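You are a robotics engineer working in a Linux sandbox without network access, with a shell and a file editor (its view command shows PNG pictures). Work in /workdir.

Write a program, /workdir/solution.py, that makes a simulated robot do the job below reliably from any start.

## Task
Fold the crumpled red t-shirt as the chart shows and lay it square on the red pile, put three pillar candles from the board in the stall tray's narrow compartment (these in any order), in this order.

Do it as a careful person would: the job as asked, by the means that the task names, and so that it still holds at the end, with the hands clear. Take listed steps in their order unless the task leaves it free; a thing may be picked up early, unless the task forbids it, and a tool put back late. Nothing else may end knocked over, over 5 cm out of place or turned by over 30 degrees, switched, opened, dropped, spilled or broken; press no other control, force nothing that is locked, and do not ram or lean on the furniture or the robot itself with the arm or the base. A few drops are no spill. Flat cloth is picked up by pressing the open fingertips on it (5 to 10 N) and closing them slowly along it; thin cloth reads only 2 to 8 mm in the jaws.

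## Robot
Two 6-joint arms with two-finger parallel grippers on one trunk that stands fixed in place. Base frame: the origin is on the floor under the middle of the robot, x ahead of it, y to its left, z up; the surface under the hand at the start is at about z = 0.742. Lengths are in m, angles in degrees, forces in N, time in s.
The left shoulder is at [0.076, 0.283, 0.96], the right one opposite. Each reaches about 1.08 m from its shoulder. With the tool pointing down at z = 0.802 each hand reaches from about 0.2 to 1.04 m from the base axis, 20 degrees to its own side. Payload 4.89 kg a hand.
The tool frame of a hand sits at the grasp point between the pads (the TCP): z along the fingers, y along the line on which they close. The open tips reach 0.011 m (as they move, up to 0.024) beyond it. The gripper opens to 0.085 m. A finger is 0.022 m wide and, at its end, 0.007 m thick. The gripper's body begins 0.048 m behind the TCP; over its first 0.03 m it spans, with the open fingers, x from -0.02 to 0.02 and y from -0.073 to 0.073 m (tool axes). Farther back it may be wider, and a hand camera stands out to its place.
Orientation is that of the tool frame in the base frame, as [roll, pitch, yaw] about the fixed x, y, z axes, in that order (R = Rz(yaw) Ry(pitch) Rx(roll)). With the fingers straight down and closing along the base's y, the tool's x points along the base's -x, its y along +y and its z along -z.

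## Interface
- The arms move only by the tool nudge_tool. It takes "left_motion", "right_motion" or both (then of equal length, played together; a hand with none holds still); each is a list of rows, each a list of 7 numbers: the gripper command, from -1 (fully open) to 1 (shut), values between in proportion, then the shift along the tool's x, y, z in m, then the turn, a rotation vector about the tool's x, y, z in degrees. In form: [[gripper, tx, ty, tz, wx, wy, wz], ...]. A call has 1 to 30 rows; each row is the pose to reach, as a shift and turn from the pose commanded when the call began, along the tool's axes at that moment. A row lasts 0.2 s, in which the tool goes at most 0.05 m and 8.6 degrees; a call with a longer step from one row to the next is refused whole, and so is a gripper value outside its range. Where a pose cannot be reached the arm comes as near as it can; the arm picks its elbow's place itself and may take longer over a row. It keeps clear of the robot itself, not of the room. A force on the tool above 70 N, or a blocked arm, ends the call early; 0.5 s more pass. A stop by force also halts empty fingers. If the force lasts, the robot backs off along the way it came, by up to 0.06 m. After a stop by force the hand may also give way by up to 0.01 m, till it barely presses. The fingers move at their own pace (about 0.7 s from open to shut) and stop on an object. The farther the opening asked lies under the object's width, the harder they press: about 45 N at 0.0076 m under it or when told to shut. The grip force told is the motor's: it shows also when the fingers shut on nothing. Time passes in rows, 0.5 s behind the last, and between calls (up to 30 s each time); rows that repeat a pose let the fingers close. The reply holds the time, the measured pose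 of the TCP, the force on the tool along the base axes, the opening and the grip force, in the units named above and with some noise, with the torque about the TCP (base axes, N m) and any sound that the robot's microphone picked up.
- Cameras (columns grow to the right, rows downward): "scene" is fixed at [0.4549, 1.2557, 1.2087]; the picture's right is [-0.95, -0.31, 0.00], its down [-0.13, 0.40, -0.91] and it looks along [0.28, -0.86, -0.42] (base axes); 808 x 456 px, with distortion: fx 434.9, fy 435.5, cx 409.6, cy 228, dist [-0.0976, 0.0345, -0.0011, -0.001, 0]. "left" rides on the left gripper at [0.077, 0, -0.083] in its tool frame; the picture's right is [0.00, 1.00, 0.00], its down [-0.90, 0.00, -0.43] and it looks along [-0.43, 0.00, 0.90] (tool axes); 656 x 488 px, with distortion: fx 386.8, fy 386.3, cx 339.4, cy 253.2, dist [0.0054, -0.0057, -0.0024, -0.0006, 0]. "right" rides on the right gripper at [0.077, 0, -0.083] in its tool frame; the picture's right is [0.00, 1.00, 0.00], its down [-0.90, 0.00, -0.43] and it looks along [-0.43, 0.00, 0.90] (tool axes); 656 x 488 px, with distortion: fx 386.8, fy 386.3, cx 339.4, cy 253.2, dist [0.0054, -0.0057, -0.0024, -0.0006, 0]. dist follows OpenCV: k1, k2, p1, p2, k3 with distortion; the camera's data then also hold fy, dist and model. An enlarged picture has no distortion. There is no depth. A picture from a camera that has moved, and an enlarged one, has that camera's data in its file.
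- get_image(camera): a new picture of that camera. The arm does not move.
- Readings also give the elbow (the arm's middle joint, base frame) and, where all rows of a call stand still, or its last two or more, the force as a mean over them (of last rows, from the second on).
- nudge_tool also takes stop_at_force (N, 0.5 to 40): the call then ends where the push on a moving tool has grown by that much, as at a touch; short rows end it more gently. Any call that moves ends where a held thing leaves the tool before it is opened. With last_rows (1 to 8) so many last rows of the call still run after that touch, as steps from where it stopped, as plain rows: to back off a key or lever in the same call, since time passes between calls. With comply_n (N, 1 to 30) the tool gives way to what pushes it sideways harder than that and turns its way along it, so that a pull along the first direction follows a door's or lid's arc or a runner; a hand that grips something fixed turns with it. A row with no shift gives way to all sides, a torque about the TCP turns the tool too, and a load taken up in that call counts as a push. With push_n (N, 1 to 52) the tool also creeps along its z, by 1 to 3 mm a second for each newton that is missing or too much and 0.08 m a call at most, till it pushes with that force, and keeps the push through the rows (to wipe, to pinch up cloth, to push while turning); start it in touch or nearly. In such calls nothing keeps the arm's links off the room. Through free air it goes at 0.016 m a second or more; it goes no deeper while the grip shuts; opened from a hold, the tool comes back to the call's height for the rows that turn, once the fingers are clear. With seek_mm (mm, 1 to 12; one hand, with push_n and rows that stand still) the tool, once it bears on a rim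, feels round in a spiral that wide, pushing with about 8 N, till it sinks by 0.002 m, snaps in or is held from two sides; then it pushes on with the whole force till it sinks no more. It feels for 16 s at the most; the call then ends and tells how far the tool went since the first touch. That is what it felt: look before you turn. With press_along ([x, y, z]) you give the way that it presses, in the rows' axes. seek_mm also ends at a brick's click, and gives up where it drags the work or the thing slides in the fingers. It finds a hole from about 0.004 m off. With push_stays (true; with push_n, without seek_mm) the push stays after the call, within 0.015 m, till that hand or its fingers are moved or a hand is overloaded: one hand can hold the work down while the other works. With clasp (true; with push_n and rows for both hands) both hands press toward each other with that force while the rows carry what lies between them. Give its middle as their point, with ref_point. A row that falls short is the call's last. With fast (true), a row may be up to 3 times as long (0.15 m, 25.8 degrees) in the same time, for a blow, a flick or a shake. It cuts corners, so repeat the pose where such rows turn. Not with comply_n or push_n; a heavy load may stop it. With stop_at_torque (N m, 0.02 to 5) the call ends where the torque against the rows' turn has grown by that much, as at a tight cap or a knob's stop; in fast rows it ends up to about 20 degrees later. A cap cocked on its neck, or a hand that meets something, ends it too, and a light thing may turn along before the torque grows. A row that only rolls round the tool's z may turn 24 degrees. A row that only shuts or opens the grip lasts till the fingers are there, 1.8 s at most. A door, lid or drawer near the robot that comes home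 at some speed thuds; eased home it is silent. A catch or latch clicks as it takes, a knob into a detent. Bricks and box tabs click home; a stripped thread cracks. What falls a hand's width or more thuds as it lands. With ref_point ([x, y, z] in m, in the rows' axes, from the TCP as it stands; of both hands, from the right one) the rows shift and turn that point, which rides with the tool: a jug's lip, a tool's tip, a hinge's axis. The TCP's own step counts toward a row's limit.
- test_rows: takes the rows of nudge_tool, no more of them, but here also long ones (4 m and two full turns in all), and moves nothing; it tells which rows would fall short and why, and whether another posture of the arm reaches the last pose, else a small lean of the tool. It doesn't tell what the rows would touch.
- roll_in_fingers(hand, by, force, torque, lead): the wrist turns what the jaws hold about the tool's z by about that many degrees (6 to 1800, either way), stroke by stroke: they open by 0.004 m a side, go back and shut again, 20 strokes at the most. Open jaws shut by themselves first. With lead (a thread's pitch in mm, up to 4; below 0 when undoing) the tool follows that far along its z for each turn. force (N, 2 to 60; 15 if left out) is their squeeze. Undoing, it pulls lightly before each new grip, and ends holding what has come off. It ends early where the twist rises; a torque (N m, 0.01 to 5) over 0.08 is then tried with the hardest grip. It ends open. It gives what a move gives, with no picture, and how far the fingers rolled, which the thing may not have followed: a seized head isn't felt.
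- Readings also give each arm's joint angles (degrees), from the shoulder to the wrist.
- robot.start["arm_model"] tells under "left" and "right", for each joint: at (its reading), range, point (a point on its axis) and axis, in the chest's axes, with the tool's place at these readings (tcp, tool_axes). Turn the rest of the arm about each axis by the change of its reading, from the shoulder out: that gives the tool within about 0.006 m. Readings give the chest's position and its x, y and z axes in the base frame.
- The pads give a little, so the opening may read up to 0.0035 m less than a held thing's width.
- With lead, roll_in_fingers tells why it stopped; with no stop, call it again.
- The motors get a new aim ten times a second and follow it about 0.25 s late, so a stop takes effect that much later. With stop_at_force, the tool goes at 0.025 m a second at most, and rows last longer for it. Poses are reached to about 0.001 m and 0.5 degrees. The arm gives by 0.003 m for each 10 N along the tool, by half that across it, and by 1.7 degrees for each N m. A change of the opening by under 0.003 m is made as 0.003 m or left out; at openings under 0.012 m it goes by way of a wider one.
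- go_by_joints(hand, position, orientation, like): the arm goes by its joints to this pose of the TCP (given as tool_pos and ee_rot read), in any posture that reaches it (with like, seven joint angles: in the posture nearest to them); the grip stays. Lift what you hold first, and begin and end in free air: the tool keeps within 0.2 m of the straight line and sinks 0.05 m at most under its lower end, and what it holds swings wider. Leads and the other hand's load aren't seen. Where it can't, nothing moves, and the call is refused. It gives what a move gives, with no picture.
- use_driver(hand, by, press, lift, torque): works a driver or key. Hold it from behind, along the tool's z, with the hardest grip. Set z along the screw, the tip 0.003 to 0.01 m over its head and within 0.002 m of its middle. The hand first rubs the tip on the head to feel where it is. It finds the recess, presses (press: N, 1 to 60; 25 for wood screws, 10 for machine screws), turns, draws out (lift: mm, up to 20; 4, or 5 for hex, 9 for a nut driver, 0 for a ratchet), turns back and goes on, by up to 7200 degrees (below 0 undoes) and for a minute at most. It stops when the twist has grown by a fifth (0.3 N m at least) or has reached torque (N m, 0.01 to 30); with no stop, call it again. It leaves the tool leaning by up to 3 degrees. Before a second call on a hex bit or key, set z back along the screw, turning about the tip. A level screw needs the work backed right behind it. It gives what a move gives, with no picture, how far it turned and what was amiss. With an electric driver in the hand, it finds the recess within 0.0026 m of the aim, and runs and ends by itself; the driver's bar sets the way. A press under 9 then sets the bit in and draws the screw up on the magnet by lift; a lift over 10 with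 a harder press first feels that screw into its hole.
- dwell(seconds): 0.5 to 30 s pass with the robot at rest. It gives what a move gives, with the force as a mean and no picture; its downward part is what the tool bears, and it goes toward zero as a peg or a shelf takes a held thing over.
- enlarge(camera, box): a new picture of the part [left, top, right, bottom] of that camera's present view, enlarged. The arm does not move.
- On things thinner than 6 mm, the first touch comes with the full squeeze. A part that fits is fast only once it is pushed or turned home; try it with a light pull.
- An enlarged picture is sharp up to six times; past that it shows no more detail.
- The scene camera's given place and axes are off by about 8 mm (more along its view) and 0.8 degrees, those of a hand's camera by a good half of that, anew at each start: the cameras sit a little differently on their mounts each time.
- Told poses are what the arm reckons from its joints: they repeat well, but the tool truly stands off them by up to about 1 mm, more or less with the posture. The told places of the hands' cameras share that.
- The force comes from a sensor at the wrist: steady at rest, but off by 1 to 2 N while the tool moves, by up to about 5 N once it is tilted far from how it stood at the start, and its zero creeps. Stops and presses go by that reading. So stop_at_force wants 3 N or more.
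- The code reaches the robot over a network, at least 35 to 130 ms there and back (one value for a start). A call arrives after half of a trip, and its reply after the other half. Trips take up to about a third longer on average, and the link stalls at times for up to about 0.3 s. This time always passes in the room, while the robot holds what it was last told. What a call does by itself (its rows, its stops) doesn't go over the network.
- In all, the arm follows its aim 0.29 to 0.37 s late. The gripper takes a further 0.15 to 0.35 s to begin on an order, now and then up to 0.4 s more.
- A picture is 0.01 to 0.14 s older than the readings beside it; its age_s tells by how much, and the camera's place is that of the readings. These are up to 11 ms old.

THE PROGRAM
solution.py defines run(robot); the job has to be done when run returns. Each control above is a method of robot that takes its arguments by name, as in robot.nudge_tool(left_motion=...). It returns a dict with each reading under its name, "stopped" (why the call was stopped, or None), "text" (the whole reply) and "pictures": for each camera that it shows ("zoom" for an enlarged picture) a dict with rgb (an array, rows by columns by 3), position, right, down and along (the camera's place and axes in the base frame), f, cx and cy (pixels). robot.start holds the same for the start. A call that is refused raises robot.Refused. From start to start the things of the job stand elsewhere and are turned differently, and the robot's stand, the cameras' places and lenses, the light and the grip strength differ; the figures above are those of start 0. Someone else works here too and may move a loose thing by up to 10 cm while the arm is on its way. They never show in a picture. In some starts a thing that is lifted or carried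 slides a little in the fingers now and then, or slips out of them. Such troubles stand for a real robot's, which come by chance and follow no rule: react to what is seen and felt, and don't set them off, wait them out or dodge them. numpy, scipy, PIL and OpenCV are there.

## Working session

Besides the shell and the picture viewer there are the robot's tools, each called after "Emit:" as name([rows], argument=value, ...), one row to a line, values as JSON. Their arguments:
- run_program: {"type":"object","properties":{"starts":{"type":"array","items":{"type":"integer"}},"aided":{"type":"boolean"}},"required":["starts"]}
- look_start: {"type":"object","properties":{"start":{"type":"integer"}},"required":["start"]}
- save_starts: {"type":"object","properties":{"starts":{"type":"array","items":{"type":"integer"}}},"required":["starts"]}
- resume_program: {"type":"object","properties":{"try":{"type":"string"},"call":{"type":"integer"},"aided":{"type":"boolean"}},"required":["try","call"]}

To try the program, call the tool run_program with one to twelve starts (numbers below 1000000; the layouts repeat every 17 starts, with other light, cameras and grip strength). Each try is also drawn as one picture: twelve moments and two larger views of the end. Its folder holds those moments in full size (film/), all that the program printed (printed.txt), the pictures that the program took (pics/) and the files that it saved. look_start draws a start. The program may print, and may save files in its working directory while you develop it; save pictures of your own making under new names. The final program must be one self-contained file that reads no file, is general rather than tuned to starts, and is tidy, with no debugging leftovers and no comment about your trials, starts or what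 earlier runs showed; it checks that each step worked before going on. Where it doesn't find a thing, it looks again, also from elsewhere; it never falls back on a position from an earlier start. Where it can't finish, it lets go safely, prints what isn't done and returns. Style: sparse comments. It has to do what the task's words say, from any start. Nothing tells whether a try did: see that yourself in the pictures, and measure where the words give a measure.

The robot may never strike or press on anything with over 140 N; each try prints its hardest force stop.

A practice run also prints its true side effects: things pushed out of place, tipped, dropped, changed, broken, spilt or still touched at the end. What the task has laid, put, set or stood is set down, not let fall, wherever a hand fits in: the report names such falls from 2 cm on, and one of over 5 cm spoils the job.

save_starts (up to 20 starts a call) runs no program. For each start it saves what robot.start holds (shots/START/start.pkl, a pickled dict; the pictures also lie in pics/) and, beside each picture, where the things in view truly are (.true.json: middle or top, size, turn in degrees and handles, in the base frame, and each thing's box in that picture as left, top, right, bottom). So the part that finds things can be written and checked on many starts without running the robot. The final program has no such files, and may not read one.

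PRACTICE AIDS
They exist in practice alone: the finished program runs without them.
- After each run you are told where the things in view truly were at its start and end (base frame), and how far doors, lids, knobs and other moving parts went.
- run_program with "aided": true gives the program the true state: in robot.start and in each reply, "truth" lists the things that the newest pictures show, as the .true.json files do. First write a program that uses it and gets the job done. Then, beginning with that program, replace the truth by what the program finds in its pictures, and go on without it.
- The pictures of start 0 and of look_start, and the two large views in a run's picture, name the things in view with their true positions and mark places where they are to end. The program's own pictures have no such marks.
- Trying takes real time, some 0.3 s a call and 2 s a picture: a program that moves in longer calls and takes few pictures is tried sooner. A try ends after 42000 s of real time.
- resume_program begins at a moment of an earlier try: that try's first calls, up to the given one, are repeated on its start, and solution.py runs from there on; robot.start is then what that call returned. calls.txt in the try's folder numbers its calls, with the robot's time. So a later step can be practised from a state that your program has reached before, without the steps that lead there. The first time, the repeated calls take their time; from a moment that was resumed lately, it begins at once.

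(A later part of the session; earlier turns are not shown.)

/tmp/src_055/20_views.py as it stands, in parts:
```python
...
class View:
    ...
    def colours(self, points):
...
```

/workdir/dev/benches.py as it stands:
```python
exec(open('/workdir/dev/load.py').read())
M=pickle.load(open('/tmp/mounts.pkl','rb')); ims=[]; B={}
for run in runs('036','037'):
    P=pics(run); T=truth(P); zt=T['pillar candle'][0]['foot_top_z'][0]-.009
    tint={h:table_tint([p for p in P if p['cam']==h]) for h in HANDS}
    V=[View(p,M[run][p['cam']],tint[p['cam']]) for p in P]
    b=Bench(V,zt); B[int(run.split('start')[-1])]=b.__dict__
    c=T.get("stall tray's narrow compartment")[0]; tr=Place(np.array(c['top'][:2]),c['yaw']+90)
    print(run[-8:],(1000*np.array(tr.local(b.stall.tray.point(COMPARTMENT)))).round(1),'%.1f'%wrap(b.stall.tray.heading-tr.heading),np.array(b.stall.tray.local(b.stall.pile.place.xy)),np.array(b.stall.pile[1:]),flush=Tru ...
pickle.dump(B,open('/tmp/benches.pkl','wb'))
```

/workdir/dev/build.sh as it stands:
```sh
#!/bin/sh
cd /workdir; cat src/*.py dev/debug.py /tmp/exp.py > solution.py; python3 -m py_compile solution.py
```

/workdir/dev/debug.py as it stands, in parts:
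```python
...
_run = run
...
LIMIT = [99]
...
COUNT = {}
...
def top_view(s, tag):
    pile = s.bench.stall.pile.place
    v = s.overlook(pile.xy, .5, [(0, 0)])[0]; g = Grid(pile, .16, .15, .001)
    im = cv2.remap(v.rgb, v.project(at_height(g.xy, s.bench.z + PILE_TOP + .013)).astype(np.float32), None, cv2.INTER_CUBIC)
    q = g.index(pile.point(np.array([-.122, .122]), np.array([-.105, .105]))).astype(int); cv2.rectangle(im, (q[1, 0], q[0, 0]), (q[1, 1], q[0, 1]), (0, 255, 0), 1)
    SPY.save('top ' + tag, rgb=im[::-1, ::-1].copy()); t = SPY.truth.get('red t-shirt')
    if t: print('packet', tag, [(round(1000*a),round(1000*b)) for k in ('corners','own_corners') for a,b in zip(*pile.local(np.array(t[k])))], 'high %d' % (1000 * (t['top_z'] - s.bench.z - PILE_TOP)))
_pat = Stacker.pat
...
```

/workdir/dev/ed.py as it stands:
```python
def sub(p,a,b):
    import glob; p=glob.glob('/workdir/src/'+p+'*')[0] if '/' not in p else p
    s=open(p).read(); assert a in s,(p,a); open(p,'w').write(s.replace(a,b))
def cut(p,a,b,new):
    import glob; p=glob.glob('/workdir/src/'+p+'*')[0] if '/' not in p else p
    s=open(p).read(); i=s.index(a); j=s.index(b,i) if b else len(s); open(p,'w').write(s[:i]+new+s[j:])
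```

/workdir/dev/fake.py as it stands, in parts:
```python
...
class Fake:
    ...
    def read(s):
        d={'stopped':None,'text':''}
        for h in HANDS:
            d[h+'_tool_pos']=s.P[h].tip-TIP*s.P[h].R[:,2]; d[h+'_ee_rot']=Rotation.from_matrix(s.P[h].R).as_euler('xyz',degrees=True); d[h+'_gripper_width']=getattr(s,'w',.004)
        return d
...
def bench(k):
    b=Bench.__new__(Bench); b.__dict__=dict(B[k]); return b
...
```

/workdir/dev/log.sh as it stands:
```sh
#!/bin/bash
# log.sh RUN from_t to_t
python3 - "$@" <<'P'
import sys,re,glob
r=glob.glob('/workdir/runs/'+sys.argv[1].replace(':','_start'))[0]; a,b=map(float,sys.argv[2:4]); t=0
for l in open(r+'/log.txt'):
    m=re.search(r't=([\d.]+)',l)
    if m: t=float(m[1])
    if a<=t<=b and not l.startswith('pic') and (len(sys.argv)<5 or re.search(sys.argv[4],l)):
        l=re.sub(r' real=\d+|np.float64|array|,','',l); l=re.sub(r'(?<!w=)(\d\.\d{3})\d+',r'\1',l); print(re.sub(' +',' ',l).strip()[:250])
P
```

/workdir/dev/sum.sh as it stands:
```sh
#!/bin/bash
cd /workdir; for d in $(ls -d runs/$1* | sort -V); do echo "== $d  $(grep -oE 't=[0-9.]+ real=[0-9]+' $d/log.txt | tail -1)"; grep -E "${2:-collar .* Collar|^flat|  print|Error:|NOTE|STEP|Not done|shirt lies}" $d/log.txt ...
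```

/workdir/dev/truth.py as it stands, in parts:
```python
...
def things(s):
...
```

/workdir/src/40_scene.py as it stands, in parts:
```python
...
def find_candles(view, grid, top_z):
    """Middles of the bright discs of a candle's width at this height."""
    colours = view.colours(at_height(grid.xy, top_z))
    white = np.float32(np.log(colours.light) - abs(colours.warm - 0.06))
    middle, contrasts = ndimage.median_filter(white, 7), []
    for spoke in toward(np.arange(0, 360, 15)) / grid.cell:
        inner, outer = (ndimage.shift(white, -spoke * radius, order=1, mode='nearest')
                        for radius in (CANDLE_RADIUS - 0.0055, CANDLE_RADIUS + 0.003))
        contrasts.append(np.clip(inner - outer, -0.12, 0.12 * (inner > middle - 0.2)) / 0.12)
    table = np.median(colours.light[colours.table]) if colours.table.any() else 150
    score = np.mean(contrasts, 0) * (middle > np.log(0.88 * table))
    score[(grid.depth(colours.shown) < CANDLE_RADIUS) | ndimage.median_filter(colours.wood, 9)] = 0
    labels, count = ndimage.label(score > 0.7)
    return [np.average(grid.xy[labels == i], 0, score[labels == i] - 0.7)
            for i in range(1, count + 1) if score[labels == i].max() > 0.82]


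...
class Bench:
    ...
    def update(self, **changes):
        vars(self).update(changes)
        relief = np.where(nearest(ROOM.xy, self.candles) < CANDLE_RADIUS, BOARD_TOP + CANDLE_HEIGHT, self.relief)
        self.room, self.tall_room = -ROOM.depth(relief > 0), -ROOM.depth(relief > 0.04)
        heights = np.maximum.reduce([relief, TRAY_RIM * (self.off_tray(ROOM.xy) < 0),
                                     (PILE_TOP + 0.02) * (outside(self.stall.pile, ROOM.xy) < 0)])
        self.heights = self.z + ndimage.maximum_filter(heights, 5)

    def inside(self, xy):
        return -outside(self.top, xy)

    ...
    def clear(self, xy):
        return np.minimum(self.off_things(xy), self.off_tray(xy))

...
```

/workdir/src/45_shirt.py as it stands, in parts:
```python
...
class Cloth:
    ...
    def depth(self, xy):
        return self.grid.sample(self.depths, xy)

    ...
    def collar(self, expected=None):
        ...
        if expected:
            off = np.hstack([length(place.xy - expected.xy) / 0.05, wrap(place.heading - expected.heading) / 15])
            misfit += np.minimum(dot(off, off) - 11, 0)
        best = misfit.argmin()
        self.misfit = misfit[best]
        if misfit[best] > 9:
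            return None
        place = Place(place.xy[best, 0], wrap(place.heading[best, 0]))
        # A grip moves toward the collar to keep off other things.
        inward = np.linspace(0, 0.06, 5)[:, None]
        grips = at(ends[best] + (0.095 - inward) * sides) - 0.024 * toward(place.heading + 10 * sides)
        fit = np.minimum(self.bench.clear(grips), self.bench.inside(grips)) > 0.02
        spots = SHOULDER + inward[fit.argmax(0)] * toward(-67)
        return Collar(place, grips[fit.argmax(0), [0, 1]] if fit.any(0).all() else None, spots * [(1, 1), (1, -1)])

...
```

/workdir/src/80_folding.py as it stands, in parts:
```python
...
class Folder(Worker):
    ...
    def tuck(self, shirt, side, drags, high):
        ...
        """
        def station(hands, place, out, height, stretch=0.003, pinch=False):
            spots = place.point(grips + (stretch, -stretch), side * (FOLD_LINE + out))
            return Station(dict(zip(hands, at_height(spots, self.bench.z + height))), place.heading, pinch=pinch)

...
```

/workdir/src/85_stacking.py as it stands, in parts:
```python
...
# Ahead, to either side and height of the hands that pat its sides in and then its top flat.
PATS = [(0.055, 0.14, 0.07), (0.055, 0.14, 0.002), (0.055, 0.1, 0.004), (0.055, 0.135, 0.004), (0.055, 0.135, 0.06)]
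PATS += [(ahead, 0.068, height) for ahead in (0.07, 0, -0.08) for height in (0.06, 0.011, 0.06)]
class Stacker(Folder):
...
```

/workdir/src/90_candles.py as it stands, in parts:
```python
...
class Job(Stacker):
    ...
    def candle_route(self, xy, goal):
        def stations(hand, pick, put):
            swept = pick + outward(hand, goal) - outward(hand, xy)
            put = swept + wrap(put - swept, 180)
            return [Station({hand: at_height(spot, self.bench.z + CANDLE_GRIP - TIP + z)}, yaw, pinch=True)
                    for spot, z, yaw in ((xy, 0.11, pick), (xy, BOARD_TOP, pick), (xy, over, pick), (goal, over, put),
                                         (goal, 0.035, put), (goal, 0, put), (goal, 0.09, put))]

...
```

```bash
cd /workdir && python3 - <<'E'
exec(open('/workdir/dev/ed.py').read())
sub('40',"np.log(colours.light) - abs(colours.warm - 0.06)","np.log(colours.light) - 3 * abs(colours.warm - 0.08)")
sub('40',"middle - 0.2)","middle - 0.35)")
sub('40',"0.88 * table","0.8 * table")
sub('40',"score > 0.7)","score > 0.78)")
sub('40',"score[labels == i] - 0.7)","score[labels == i] - 0.78)")
sub('40',".max() > 0.82]",".max() > 0.9]")
sub('90',"(xy, 0.11, pick)","(xy, 0.13, pick)")
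E
sed -i 's/np.array(b.stall.pile\[1:\]),flush/np.array(b.stall.pile[1:]),[int(1000*nearest(c,[t["centre"][:2] for t in T["pillar candle"]])) for c in b.candles],flush/' dev/benches.py; python3 dev/benches.py; dev/log.sh 066:182 214 265 'lay_out|route'; ASP=1 python3 dev/sheet.py 066_start182 6 320 ortho
```

```text
6_start0 [-0.5  0.7] 0.1 [ 0.0279 -0.0032] [0.1111 0.1019] [0, 0, 0]
6_start1 [-0.7 -2. ] 0.0 [ 0.0288 -0.001 ] [0.1105 0.0998] [1, 1, 1]
6_start2 [-1.5 -1.6] 0.4 [ 0.0268 -0.0028] [0.111  0.0976] [1, 0, 1]
6_start3 [ 0.6 -1.2] -0.6 [ 0.0292 -0.0001] [0.1122 0.0997] [0, 1, 0]
6_start4 [-2.4 -2.8] 0.1 [ 0.0308 -0.0018] [0.1124 0.0999] [2, 2, 1]
6_start5 [ 2.1 -1.9] -0.0 [ 0.0285 -0.0044] [0.112  0.1039] [1, 1, 2]
6_start6 [-2.   0.9] -0.4 [ 0.0292 -0.0026] [0.1119 0.1008] [0, 1, 1]
6_start7 [ 1.  -1.1] 0.2 [ 0.0284 -0.0006] [0.1118 0.1   ] [0, 2, 1]
6_start8 [-0.5 -0.3] 0.4 [ 0.0292 -0.0022] [0.1116 0.1006] [0, 0, 0]
7_start9 [-1.2 -0.5] -0.5 [ 0.0273 -0.0008] [0.1112 0.0998] [1, 0, 0]
_start10 [-0.6 -0.7] -0.4 [ 0.0295 -0.0034] [0.1112 0.1015] [1, 1, 0]
_start11 [-1.9  1.3] -0.1 [ 0.0297 -0.0017] [0.1115 0.1003] [0, 1, 1]
_start12 [-0.8 -1.9] 0.4 [ 0.0297 -0.0018] [0.1116 0.1004] [5, 0]
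_start13 [-0.4  0.5] 0.1 [ 0.0293 -0.0012] [0.111  0.0999] [0, 1, 1]
_start14 [-1.3  0.9] -0.1 [ 0.0281 -0.0018] [0.1112 0.1001] [1, 1, 1]
_start15 [-0.5 -0.2] 0.0 [ 0.0289 -0.0016] [0.1113 0.0994] [1, 1, 1]
_start16 [-0.1 -2.8] 0.5 [ 0.0275 -0.0021] [0.1108 0.1012] [2, 0, 0, 135]
STEP lay_out call 76 t=214.5 Place(xy=([ 0.829 -0.021]) heading=(-3.399))
route l: yaw 53 leans [10 10 0 0 0 0 20 20 20 20] r: yaw 68 leans [0 0 10 0 0 0 30 30 30 20]
[lay_out/pinch/travel] t=222.3 l: p=[0.792 0.355 0.825] F=[0.1 0.2 0.5] w=0.0304 r: p=[0.685 0.099 0.824] F=[0.8 0.3 -0.3] w=0.0304
[lay_out/pinch/follow] t=224.2 l: p=[0.794 0.355 0.769] F=[0.3 -4.1 21.8] w=0.0304 r: p=[0.685 0.100 0.758] F=[-0.3 0.3 0.7] w=0.0304
[spread/lay_out/pinch] t=225.4 l: p=[0.794 0.355 0.770] F=[0.17 -3.21 10.77] w=0.0301 r: p=[0.685 0.100 0.756] F=[-0.22 -0.66 4.71] w=0.0308
NOTE the fingers came down on something else ['place_shirt' 'fold_sides' 'spread' 'traced' 'lay_out' 'pinch'] t=225.4
STEP lay_out call 85 t=240.8 Place(xy=([ 0.829 -0.021]) heading=(-3.399))
route l: yaw 51 leans [0 0 0 0 0 0 20 20 20 20] r: yaw 66 leans [0 0 10 0 0 0 30 30 30 20]
[lay_out/pinch/travel] t=249.4 l: p=[0.796 0.350 0.824] F=[-0.2 -0.4 -0.1] w=0.0304 r: p=[0.682 0.100 0.824] F=[0.0 -0.6 0.5] w=0.0301
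[lay_out/pinch/follow] t=251.3 l: p=[0.794 0.349 0.759] F=[0.3 0.0 1.5] w=0.0308 r: p=[0.681 0.101 0.759] F=[0.1 -0.4 0.1] w=0.0301
[spread/lay_out/pinch] t=252.6 l: p=[0.794 0.349 0.758] F=[-0.34 -0.12 4.04] w=0.0308 r: p=[0.682 0.101 0.756] F=[-0.01 -0.09 4.71] w=0.0301
[spread/lay_out/pinch] t=254.2 l: p=[0.795 0.348 0.758] F=[0.49 -0.51 5.91] w=0.0007 r: p=[0.681 0.101 0.757] F=[0.11 1.24 6.26] w=0.004
[spread/lay_out/pinch] t=257.1 l: p=[0.794 0.349 0.786] F=[0.1 -0.1 -0.5] w=0.0383
[lay_out/pinch/follow] t=258.0 l: p=[0.794 0.350 0.758] F=[-0.5 0.0 0.6] w=0.0383
[spread/lay_out/pinch] t=259.2 l: p=[0.794 0.350 0.757] F=[-0.79 -0.46 3.58] w=0.0389
[spread/lay_out/pinch] t=260.9 l: p=[0.794 0.350 0.758] F=[-1.36 1.08 6.45] w=0.002
[spread/lay_out/pinch] t=263.4 l: p=[0.794 0.350 0.785] F=[-0.2 0.4 -0.2] w=0.0455
[lay_out/pinch/follow] t=264.3 l: p=[0.794 0.349 0.758] F=[-0.9 -0.1 0.1] w=0.0455
```

View /tmp/a.png

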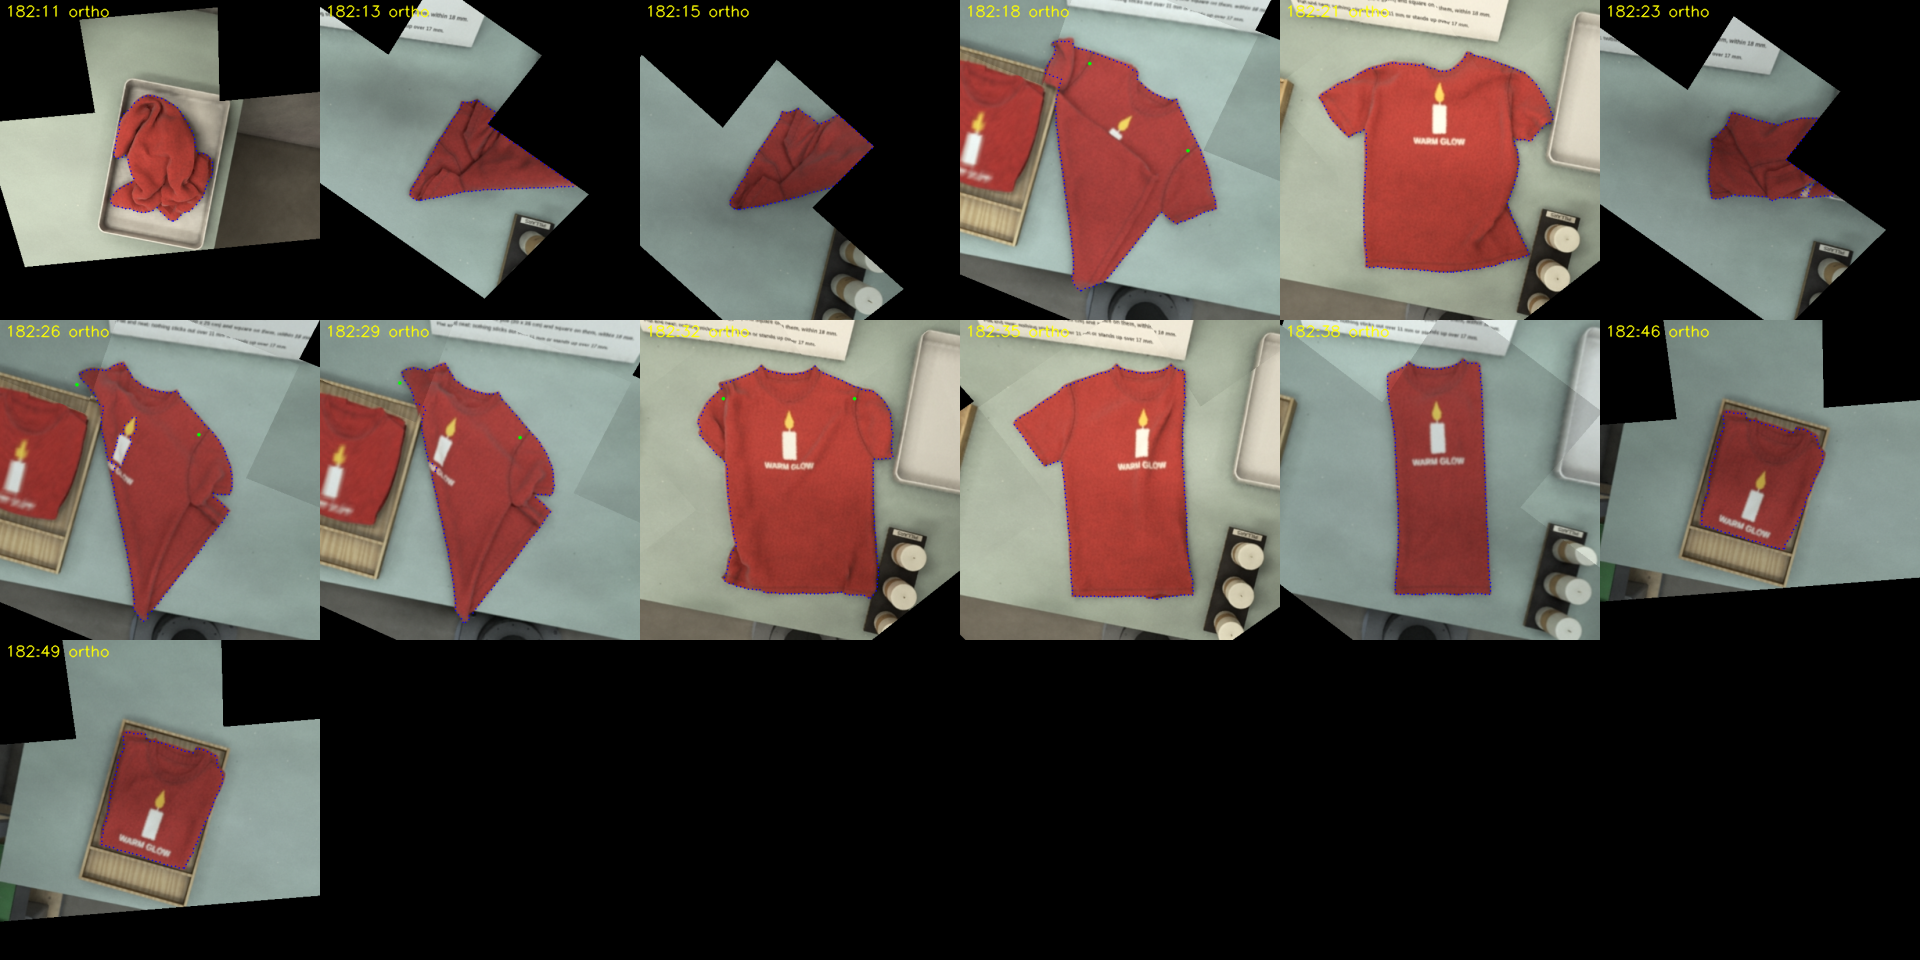

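```bash
cd /workdir && dev/log.sh 066:179 262 296 'route|pat'; python3 - <<'E'
import pickle,glob,numpy as np
for s in (173,177,179,182):
    last=None
    for f in sorted(glob.glob(f'/workdir/runs/066_start{s}/p0*.pkl')):
        p=pickle.load(open(f,'rb')); T=[t for t in p.get('truth') or [] if t['name'] in('folded red t-shirt',)]
        if len(T)==2:
            T.sort(key=lambda t:t['centre'][2]); d=(1000*np.subtract(T[1]['centre'],T[0]['centre'])).round()
            if last is None or abs(d-last).max()>1: print(s,f[-7:],p['tag'],d,T[1]['yaw']-T[0]['yaw'],T[1]['foot_top_z']); last=d
E
```

```text
route l: yaw -101 leans [10 10 10 10 10 10 10 10 10 10 10 10 10 10] r: yaw 78 leans [14 14 14 14 14 22 22 22 14 14 14 14 14 14]
[pat/pat/travel] t=273.0 l: p=[0.947 0.269 0.890] F=[-0.6 -0.1 -0.2] w=0.05 r: p=[0.894 -0.011 0.888] F=[-0.4 -0.7 -1.1] w=0.0503
[pat/pat/follow] t=280.7 l: p=[0.949 0.196 0.841] F=[-0.8 0.4 -0.8] w=0.05 r: p=[0.921 0.055 0.839] F=[-0.1 -1.6 -1.5] w=0.0503
[pat/pat/follow] t=287.6 l: p=[0.802 0.225 0.850] F=[0.0 -0.3 -0.4] w=0.05 r: p=[0.775 0.087 0.850] F=[0.1 -0.3 -0.4] w=0.0503
[pat/pat/follow] t=289.8 l: p=[0.802 0.224 0.880] F=[0.2 0.2 -1.6] w=0.05 r: p=[0.775 0.087 0.88] F=[0.0 -0.6 -1.6] w=0.0503
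packet patted [(-118 80) (-118 -106) (133 -87) (106 109) (118 89) (133 -87) (7 -6) (78 8)] high 32
route l: yaw -11 leans [0 0 0 0]
173 028.pkl see_stall/overlook [-7. -4. 21.] 1.0 [0.77, 0.79]
173 030.pkl see_stall/overlook [-6.  0. 21.] 1.0 [0.77, 0.79]
173 042.pkl see_stall/overlook [-6. -2. 21.] 1.0 [0.77, 0.79]
177 028.pkl see_stall/overlook [-7. -4. 21.] 2.0 [0.776, 0.796]
179 029.pkl top_view/overlook [-11.  -3.  21.] 1.0 [0.776, 0.797]
179 031.pkl top_view/overlook [-15. -13.  21.] 0.0 [0.776, 0.797]
182 039.pkl see_stall/overlook [-5.  3. 21.] 1.0 [0.758, 0.778]
```

```bash
cd /workdir && python3 - <<'E'
exec(open('/workdir/dev/ed.py').read())
sub('45',"fit = np.minimum(self.bench.clear(grips), self.bench.inside(grips)) > 0.02","fit = (np.minimum(self.bench.clear(grips), self.bench.inside(grips)) > 0.024) & (self.depth(grips) > 0.006)")
sub('45',"# A grip moves toward the collar to keep off other things.","# A grip moves toward the collar to keep on the cloth and off other things.")
sub('80',"stretch=0.003","stretch=0.008")
cut('85',"PATS = [(0.055","PATS +=","PATS = [(0.068, 0.14, 0.07), (0.068, 0.14, 0.007), (0.068, 0.096, 0.008), (0.068, 0.135, 0.009), (0.068, 0.135, 0.06)]\n")
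E
cat > /tmp/exp.py <<'E'
ALL=list(PATS)
def pat(s,p):
    global PATS
    top_view(s,'laid')
    for inner in (.097,.087):
        PATS=[(a,inner if h==.096 else h,z) for a,h,z in ALL[:5]]; _pat(s,p); top_view(s,'side%d'%(1000*inner))
    PATS=ALL[5:]; _pat(s,p); top_view(s,'patted')
Stacker.pat=pat
def main(robot): LIMIT[0]=3; COUNT.update(unfurl=3,tuck=5,stack=1); _run(robot)
E
dev/build.sh
```

```text
(no output)
```

Emit:
run_program(starts=[172,176,184,186], aided=true)

```text
start 172: the program ran to its end; ended at 464 s after 180 calls; force stops 0; side effects: none; picture: runs/067_start172/film.png
truly, at the start (base frame, m): red t-shirt middle [1.002, -0.556, 0.767], its own corners (two of the hem, then the upper outer ends) [[0.974, -0.632, 0.746], [0.901, -0.475, 0.746], [1.03, -0.492, 0.746], [1.014, -0.577, 0.745]], the middle of its top edge [1.031, -0.49, 0.746], 19% lying open; pillar candle middle [0.642, -0.544, 0.787], turned 157.0 degrees; stall tray's narrow compartment top [0.738, 0.235, 0.746], turned -102.0 degrees; pillar candle middle [0.699, -0.412, 0.787], turned 157.0 degrees; pillar candle middle [0.67, -0.478, 0.787], turned 157.0 degrees; board middle [0.674, -0.469, 0.745], turned 157.0 degrees
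truly, at the end (base frame, m): red t-shirt middle [0.901, 0.2, 0.802], its own corners (two of the hem, then the upper outer ends) [[1.039, 0.232, 0.792], [1.005, 0.135, 0.797], [0.942, 0.209, 0.793], [0.961, 0.176, 0.809]], the middle of its top edge [1.011, 0.166, 0.803], 27% lying open; pillar candle middle [0.751, 0.307, 0.784], turned -68.0 degrees; stall tray's narrow compartment top [0.736, 0.235, 0.746], turned -103.0 degrees; pillar candle middle [0.734, 0.236, 0.784], turned 157.0 degrees; pillar candle middle [0.719, 0.162, 0.784], turned -136.0 degrees; folded red t-shirt middle [0.907, 0.197, 0.778], turned -102.0 degrees; stall tray middle [0.876, 0.204, 0.751], turned -103.0 degrees; folded red t-shirt middle [0.914, 0.198, 0.757], turned -103.0 degrees

start 176: the program ran to its end; ended at 480 s after 186 calls; force stops 0; side effects: none; picture: runs/067_start176/film.png
truly, at the start (base frame, m): red t-shirt middle [0.732, -0.354, 0.759], its own corners (two of the hem, then the upper outer ends) [[0.672, -0.409, 0.738], [0.68, -0.236, 0.738], [0.786, -0.31, 0.738], [0.733, -0.379, 0.738]], the middle of its top edge [0.789, -0.309, 0.738], 19% lying open; pillar candle middle [0.448, -0.195, 0.779], turned -116.0 degrees; stall tray's narrow compartment top [0.804, 0.469, 0.739], turned -130.0 degrees; pillar candle middle [0.384, -0.163, 0.779], turned -116.0 degrees; pillar candle middle [0.513, -0.227, 0.779], turned -116.0 degrees; board middle [0.439, -0.19, 0.737], turned -116.0 degrees; plastic tray middle [0.709, -0.356, 0.751], turned -119.0 degrees
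truly, at the end (base frame, m): red t-shirt middle [0.925, 0.362, 0.792], its own corners (two of the hem, then the upper outer ends) [[1.057, 0.305, 0.788], [0.989, 0.232, 0.785], [0.991, 0.389, 0.797], [0.937, 0.306, 0.788]], the middle of its top edge [1.003, 0.287, 0.787], 26% lying open; pillar candle middle [0.851, 0.524, 0.776], turned -94.0 degrees; stall tray's narrow compartment top [0.803, 0.468, 0.739], turned -131.0 degrees; pillar candle middle [0.802, 0.467, 0.776], turned -72.0 degrees; pillar candle middle [0.754, 0.413, 0.776], turned -71.0 degrees; folded red t-shirt middle [0.934, 0.352, 0.77], turned -131.0 degrees; stall tray middle [0.911, 0.373, 0.744], turned -131.0 degrees; folded red t-shirt middle [0.936, 0.344, 0.749], turned -132.0 degrees

start 184: the program ran to its end; ended at 281 s after 91 calls; force stops 0; side effects: none; picture: runs/067_start184/film.png
truly, at the start (base frame, m): red t-shirt middle [1.114, -0.529, 0.758], its own corners (two of the hem, then the upper outer ends) [[1.092, -0.607, 0.737], [1.006, -0.457, 0.737], [1.136, -0.464, 0.737], [1.128, -0.549, 0.736]], the middle of its top edge [1.137, -0.461, 0.737], 19% lying open; pillar candle middle [0.81, -0.429, 0.778], turned 173.0 degrees; stall tray's narrow compartment top [0.782, 0.334, 0.737], turned -110.0 degrees; pillar candle middle [0.802, -0.5, 0.778], turned 173.0 degrees; pillar candle middle [0.818, -0.357, 0.778], turned 173.0 degrees; board middle [0.811, -0.419, 0.736], turned 173.0 degrees
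truly, at the end (base frame, m): red t-shirt middle [0.743, -0.106, 0.715], its own corners (two of the hem, then the upper outer ends) [[0.885, 0.145, 0.741], [0.818, -0.137, 0.743], [0.6, -0.175, 0.524], [0.934, -0.178, 0.735]], the middle of its top edge [0.679, -0.287, 0.733], 52% lying open; pillar candle middle [0.81, -0.429, 0.778], turned 173.0 degrees; stall tray's narrow compartment top [0.782, 0.334, 0.737], turned -110.0 degrees; pillar candle middle [0.802, -0.5, 0.778], turned 173.0 degrees; pillar candle middle [0.818, -0.357, 0.778], turned 173.0 degrees

start 186: the program ran to its end; ended at 352 s after 119 calls; force stops 0; side effects: none; picture: runs/067_start186/film.png
truly, at the start (base frame, m): red t-shirt middle [0.899, -0.335, 0.772], its own corners (two of the hem, then the upper outer ends) [[0.882, -0.414, 0.75], [0.788, -0.269, 0.751], [0.918, -0.268, 0.75], [0.915, -0.354, 0.75]], the middle of its top edge [0.919, -0.265, 0.751], 19% lying open; pillar candle middle [0.599, -0.455, 0.792], turned 7.0 degrees; stall tray's narrow compartment top [0.336, 0.35, 0.751], turned -70.0 degrees; pillar candle middle [0.59, -0.384, 0.792], turned 7.0 degrees; pillar candle middle [0.581, -0.312, 0.792], turned 7.0 degrees; board middle [0.592, -0.394, 0.75], turned 7.0 degrees
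truly, at the end (base frame, m): red t-shirt middle [0.583, 0.082, 0.752], its own corners (two of the hem, then the upper outer ends) [[0.628, -0.122, 0.747], [0.362, -0.128, 0.75], [0.682, -0.04, 0.746], [0.771, 0.235, 0.748]], the middle of its top edge [0.704, 0.229, 0.761], 53% lying open; pillar candle middle [0.599, -0.455, 0.792], turned 7.0 degrees; stall tray's narrow compartment top [0.336, 0.35, 0.751], turned -70.0 degrees; pillar candle middle [0.59, -0.384, 0.792], turned 7.0 degrees; pillar candle middle [0.581, -0.312, 0.792], turned 7.0 degrees
```

```bash
cd /workdir; W=190 dev/sum.sh 067 'STEP|NOTE|^packet|Error:|shirt lies' | sed -E 's/Place\(.*//'; ASP=1.05 python3 dev/sheet.py 067 5 315 '^top |^packet'; cp /tmp/a.png /tmp/b.png; ASP=1 python3 dev/sheet.py 067 9 213 ortho
```

```text
== runs/067_start172  t=464.0 real=2071
STEP unfurl call 21 t=45.3
STEP draw call 36 t=92.5 right 
STEP lay_out call 44 t=117.0 
STEP tuck call 56 t=155.0 
STEP tuck call 67 t=196.8 
STEP stack call 78 t=230.6 
STEP slide_tray call 80 t=235.0 
STEP carry call 89 t=251.8 
STEP square_up call 98 t=287.8
packet laid [(-115, -84), (91, -105), (114, 105), (-114, 89), (125, 76), (110, -42), (31, 19), (60, -10)] high 40
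packet side97 [(-115, -84), (91, -103), (113, 98), (-114, 90), (125, 69), (110, -42), (30, 19), (59, -11)] high 41
packet side87 [(-116, -84), (89, -103), (113, 93), (-113, 91), (124, 64), (111, -42), (30, 19), (59, -11)] high 42
packet patted [(-117, -87), (90, -106), (114, 93), (-113, 92), (123, 65), (111, -42), (30, 19), (59, -11)] high 37
packet [-0.007 -0.012] -4.1 ext [ 0.125 -0.119  0.134 -0.092]
packet true [(-118, -86), (90, -105), (113, 93), (-114, 92), (123, 65), (110, -42), (30, 19), (59, -11)] high 37
STEP drag call 115 t=341.6 
packet [-0.003 -0.007] 0.4 ext [ 0.121 -0.117  0.125 -0.096]
packet true [(-112, 91), (-107, -90), (96, -100), (114, 96), (124, 66), (113, -36), (34, 21), (61, -6)] high 37
STEP slide_tray call 122 t=355.1 
STEP stock_candles call 131 t=371.1
The shirt lies folded on the pile and three candles stand in the narrow compartment.
== runs/067_start176  t=479.9 real=2288
STEP unfurl call 21 t=48.3
STEP draw call 35 t=92.3 right 
STEP lay_out call 43 t=116.3 
STEP tuck call 59 t=157.1 
STEP tuck call 70 t=201.9 
STEP tuck call 81 t=243.1 
STEP stack call 92 t=272.5 
STEP slide_tray call 94 t=276.1 
STEP carry call 103 t=290.3 
STEP square_up call 112 t=325.6
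packet laid [(-119, -85), (114, -81), (116, 104), (-121, 85), (125, 50), (123, -53), (19, 66), (35, -32)] high 41
packet side97 [(-119, -85), (114, -81), (113, 106), (-121, 85), (125, 50), (123, -53), (19, 67), (35, -32)] high 41
packet side87 [(-119, -85), (113, -79), (113, 104), (-121, 85), (125, 48), (123, -53), (19, 66), (35, -32)] high 41
packet patted [(-120, -84), (112, -79), (113, 105), (-120, 88), (125, 48), (124, -51), (19, 67), (35, -32)] high 37
packet [-0.008 -0.001] -0.8 ext [ 0.13  -0.119  0.104 -0.099]
packet true [(-120, -84), (111, -79), (113, 105), (-121, 88), (125, 48), (123, -51), (19, 67), (35, -31)] high 37
STEP slide_tray call 129 t=381.5 
STEP stock_candles call 138 t=396.0
The shirt lies folded on the pile and three candles stand in the narrow compartment.
== runs/067_start184  t=281.0 real=2035
STEP unfurl call 21 t=51.1
STEP draw call 34 t=97.6 right 
NOTE a pose was not reached ['place_shirt', 'fold_sides', 'spread', 'traced', 'unfurl', 'traced', 'draw', 'follow', 'move'] t=109.5
STEP unfurl call 51 t=151.3
STEP draw call 63 t=189.8 right 
STEP unfurl call 71 t=211.9
STEP draw call 83 t=257.5 right 
STEP unfurl call 91 t=281.0
RuntimeError: enough unfurl
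== runs/067_start186  t=351.6 real=2460
STEP unfurl call 21 t=46.6
STEP draw call 36 t=91.8 right 
STEP lay_out call 45 t=117.6 
STEP lay_out call 57 t=153.0 
STEP unfurl call 69 t=183.6
STEP draw call 84 t=234.9 right 
NOTE a pose was not reached ['place_shirt', 'fold_sides', 'spread', 'traced', 'unfurl', 'traced', 'draw', 'follow', 'move'] t=249.2
STEP unfurl call 98 t=285.9
STEP draw call 111 t=330.4 right 
STEP unfurl call 119 t=351.6
RuntimeError: enough unfurl
```

View /tmp/b.png

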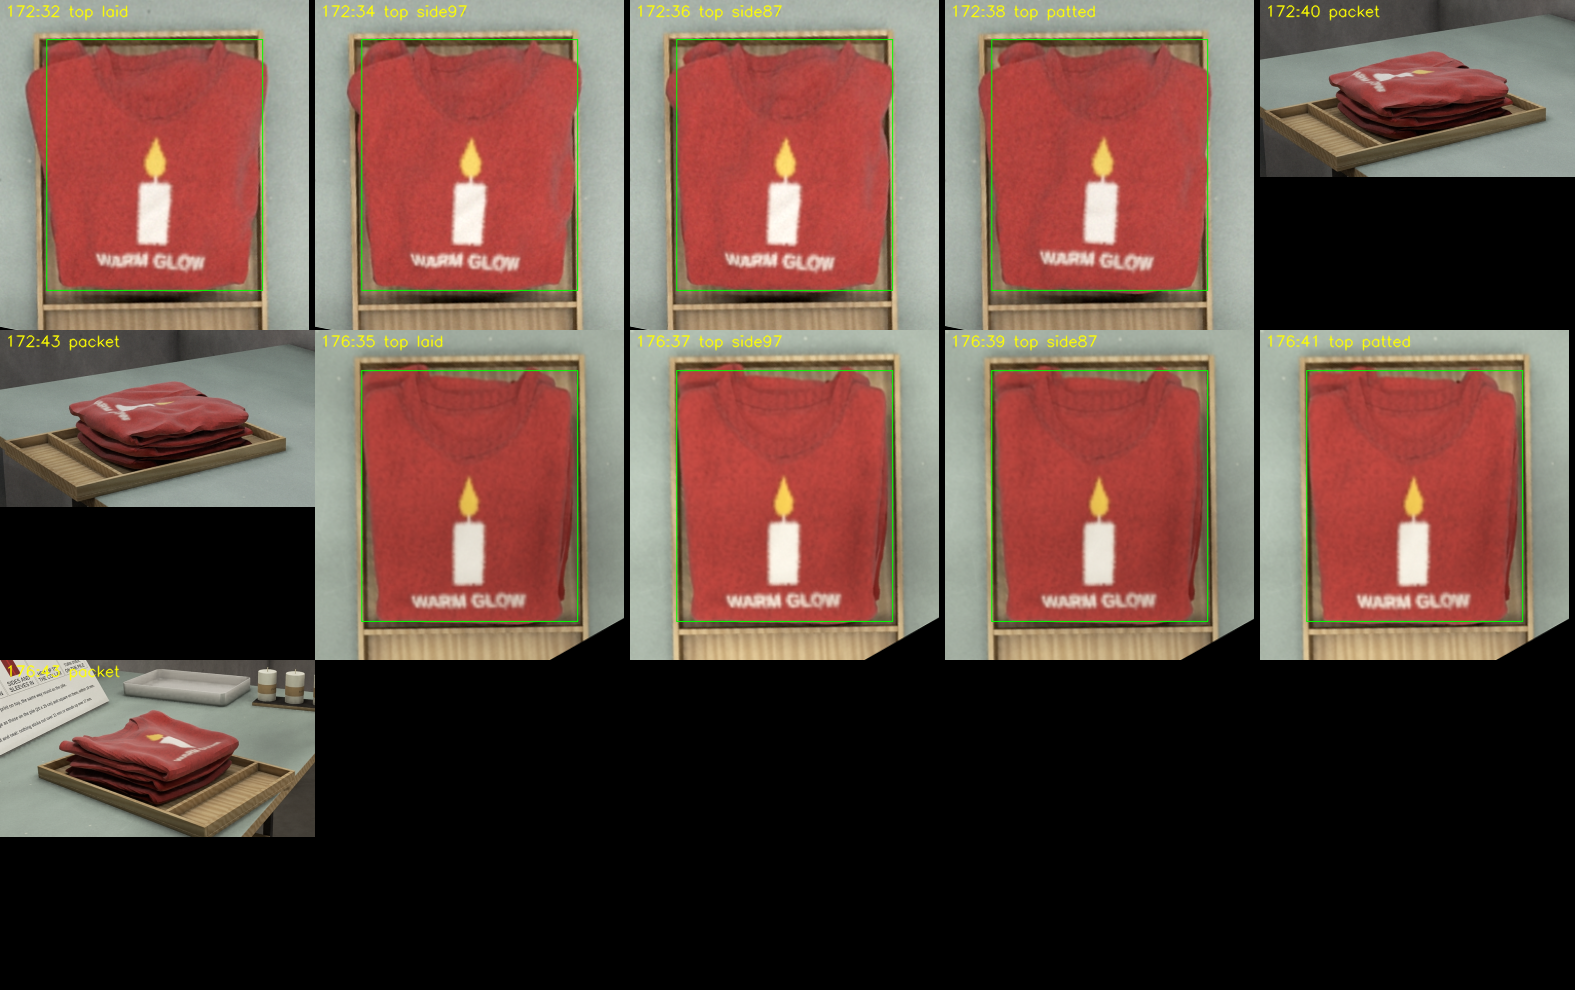

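View /tmp/a.png

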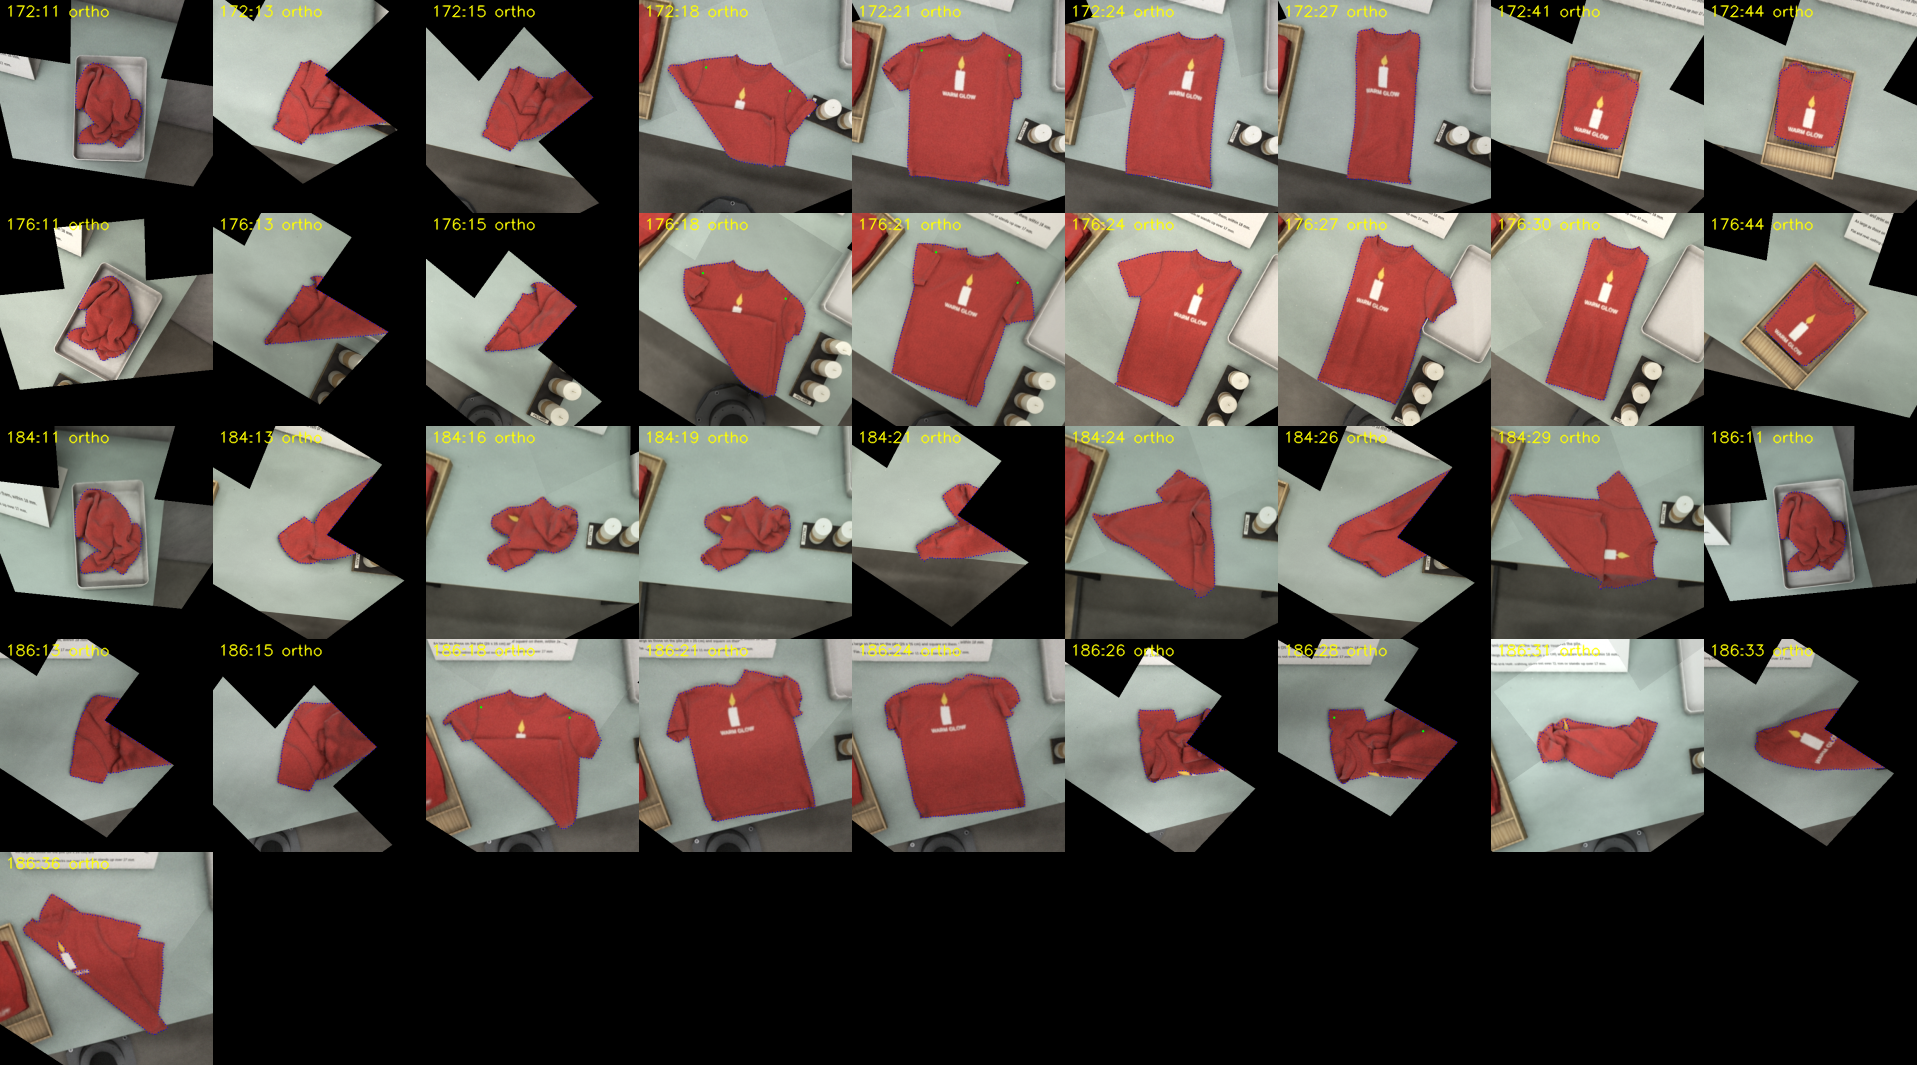

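```bash
cd /workdir && dev/log.sh 067:184 97 112; dev/log.sh 067:186 234 251; grep -h -B1 "fold_sides/spread/lay_out\]" runs/05[59]*/log.txt | sed -E 's/real=[0-9]+//' | cut -c1-200 | head -20; dev/log.sh 067:172 160 222 'tuck/follow'
```

```text
[unfurl/take_far_end/pinch] t=97.6 l: p=[0.879 -0.082 0.759] F=[-1.77 -0.37 6.96] w=0.0032
STEP draw call 34 t=97.6 right Place(xy=([ 0.936 -0.105]) heading=(-5.449))
route l: yaw -215 leans [30 30 30 30 30 30] r: yaw -12 leans [42 51 40 32 32 32]
[unfurl/draw/travel] t=101.5 l: p=[1.007 0.114 0.989] F=[-0.9 -0.5 -0.3] w=0.0032 r: p=[0.971 -0.212 1.254] F=[-1.3 -0.5 -1.1] w=0.0064
[spread/unfurl/draw] t=106.4 l: p=[1.007 0.112 0.992] F=[-1.1 -1.9 2.1] w=0.0032 r: p=[0.962 -0.277 1.314] F=[-1.3 1.9 -3.5] w=0.0064 stopped in row 21 (right hand): the force on the tool changed by as much as was asked; the commanded pose now lies o
route l: yaw -176 leans [36 36 36 36 36] r: yaw -5 leans [50 41 32 32 32]
[unfurl/draw/follow] t=108.4 l: p=[1.005 0.114 0.992] F=[-1.8 -1.9 0.9] w=0.0032 r: p=[0.963 -0.266 1.304] F=[-1.3 1.2 -3.3] w=0.0064 left hand out of reach approached as far as the arm can: row 4 (row 4: joint 6 at its end (1 is at the shoulder); sh
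[unfurl/draw/follow] t=109.5
NOTE a pose was not reached ['place_shirt' 'fold_sides' 'spread' 'traced' 'unfurl' 'traced' 'draw' 'follow' 'move'] t=109.5
[let_go/let_go] t=111.3 l: p=[1.005 0.115 0.991] F=[-1.23 -0.89 0.45] w=0.0283
route r: yaw 5 leans [61 58 50 14 14]
[unfurl/take_far_end/pinch] t=234.9 l: p=[0.704 0.029 0.770] F=[0.59 -0.75 6.35] w=0.0042
STEP draw call 84 t=234.9 right Place(xy=([0.781 0.065]) heading=(-8.946e-11))
route l: yaw -165 leans [10 10 10 10 10 10] r: yaw -12 leans [32 40 32 32 22 22]
[unfurl/draw/travel] t=239.3 l: p=[0.837 0.283 1.006] F=[0.4 -1.2 -0.4] w=0.0042 r: p=[0.828 -0.051 1.288] F=[0.1 0.3 -1.5] w=0.0027
[spread/unfurl/draw] t=245.9 l: p=[0.836 0.284 1.009] F=[0.8 -3.0 2.0] w=0.0042 r: p=[0.825 -0.154 1.377] F=[0.3 1.8 -3.4] w=0.0027
route l: yaw -197 leans [22 22 22 22 22] r: yaw -3 leans [41 36 28 28 28]
[unfurl/draw/follow] t=248.0 l: p=[0.835 0.283 1.008] F=[1.1 -2.7 1.1] w=0.0042 r: p=[0.825 -0.146 1.370] F=[-0.4 1.1 -2.2] w=0.0027 left hand out of reach approached as far as the arm can: row 3 (row 3: joint 6 at its end (1 is at the shoulder); sho
[unfurl/draw/follow] t=249.2
NOTE a pose was not reached ['place_shirt' 'fold_sides' 'spread' 'traced' 'unfurl' 'traced' 'draw' 'follow' 'move'] t=249.2
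[let_go/let_go] t=250.8 r: p=[0.825 -0.147 1.371] F=[0.01 0.23 -1.06] w=0.0281
route l: yaw -153 leans [32 50 40 10 10]
  [spread/lay_out/follow] t=139.0  l: p=[0.524, 0.1689, 1.3145] F=[-0.7, -0.2, -1.0] w=0.0048 r: p=[0.5323, -0.1045, 1.315] F=[-0.3, 0.0, -0.4] w=0.0036
  [fold_sides/spread/lay_out] t=141.1  l: p=[0.5251, 0.1808, 1.3162] F=[-0.9, -2.7, -0.5] w=0.0048 r: p=[0.5321, -0.1171, 1.3162] F=[0.4, 2.7, -0.1] w=0.0041 stopped in row 8 (right hand): the force o
--
  [spread/lay_out/follow] t=137.4  l: p=[0.7932, 0.2441, 1.3103] F=[-0.7, -0.1, 0.2] w=0.0041 r: p=[0.5912, 0.0548, 1.3106] F=[0.6, 0.4, -1.1] w=0.0041
  [fold_sides/spread/lay_out] t=140.0  l: p=[0.8084, 0.2604, 1.3126] F=[-1.2, -1.2, 0.6] w=0.0 r: p=[0.575, 0.0392, 1.3125] F=[0.5, 0.2, -1.5] w=0.0041 stopped in row 10 (left hand): the held thing le
--
  [spread/lay_out/follow] t=259.0  l: p=[0.7856, 0.2394, 1.3107] F=[-1.6, -0.8, 0.3] w=0.0032 r: p=[0.6025, 0.057, 1.3106] F=[0.5, 0.5, -0.8] w=0.0035
  [fold_sides/spread/lay_out] t=261.6  l: p=[0.7966, 0.2514, 1.3111] F=[-3.0, -2.5, 0.5] w=0.0032 r: p=[0.5907, 0.045, 1.3127] F=[2.1, 2.0, -1.0] w=0.0035 stopped in row 10 (right hand): the force on 
[fold_sides/tuck/follow] t=184.2 l: p=[0.581 -0.093 0.940] F=[0.6 0.3 -0.8] w=0.0022 r: p=[0.962 -0.110 0.939] F=[-0.3 -0.4 0.5] w=0.0033
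[fold_sides/tuck/follow] t=186.9 l: p=[0.569 -0.273 0.769] F=[1.2 0.8 1.0] w=0.0022 r: p=[0.953 -0.320 0.771] F=[-0.1 0.7 2.8] w=0.0033
[fold_sides/tuck/follow] t=218.5 l: p=[0.581 -0.279 0.938] F=[0.5 0.4 -1.1] w=0.0033 r: p=[0.960 -0.326 0.940] F=[-0.1 -0.3 0.7] w=0.0041
[fold_sides/tuck/follow] t=221.3 l: p=[0.593 -0.098 0.770] F=[0.1 -1.6 2.2] w=0.0033 r: p=[0.977 -0.142 0.771] F=[-0.1 -1.9 4.0] w=0.0041
```

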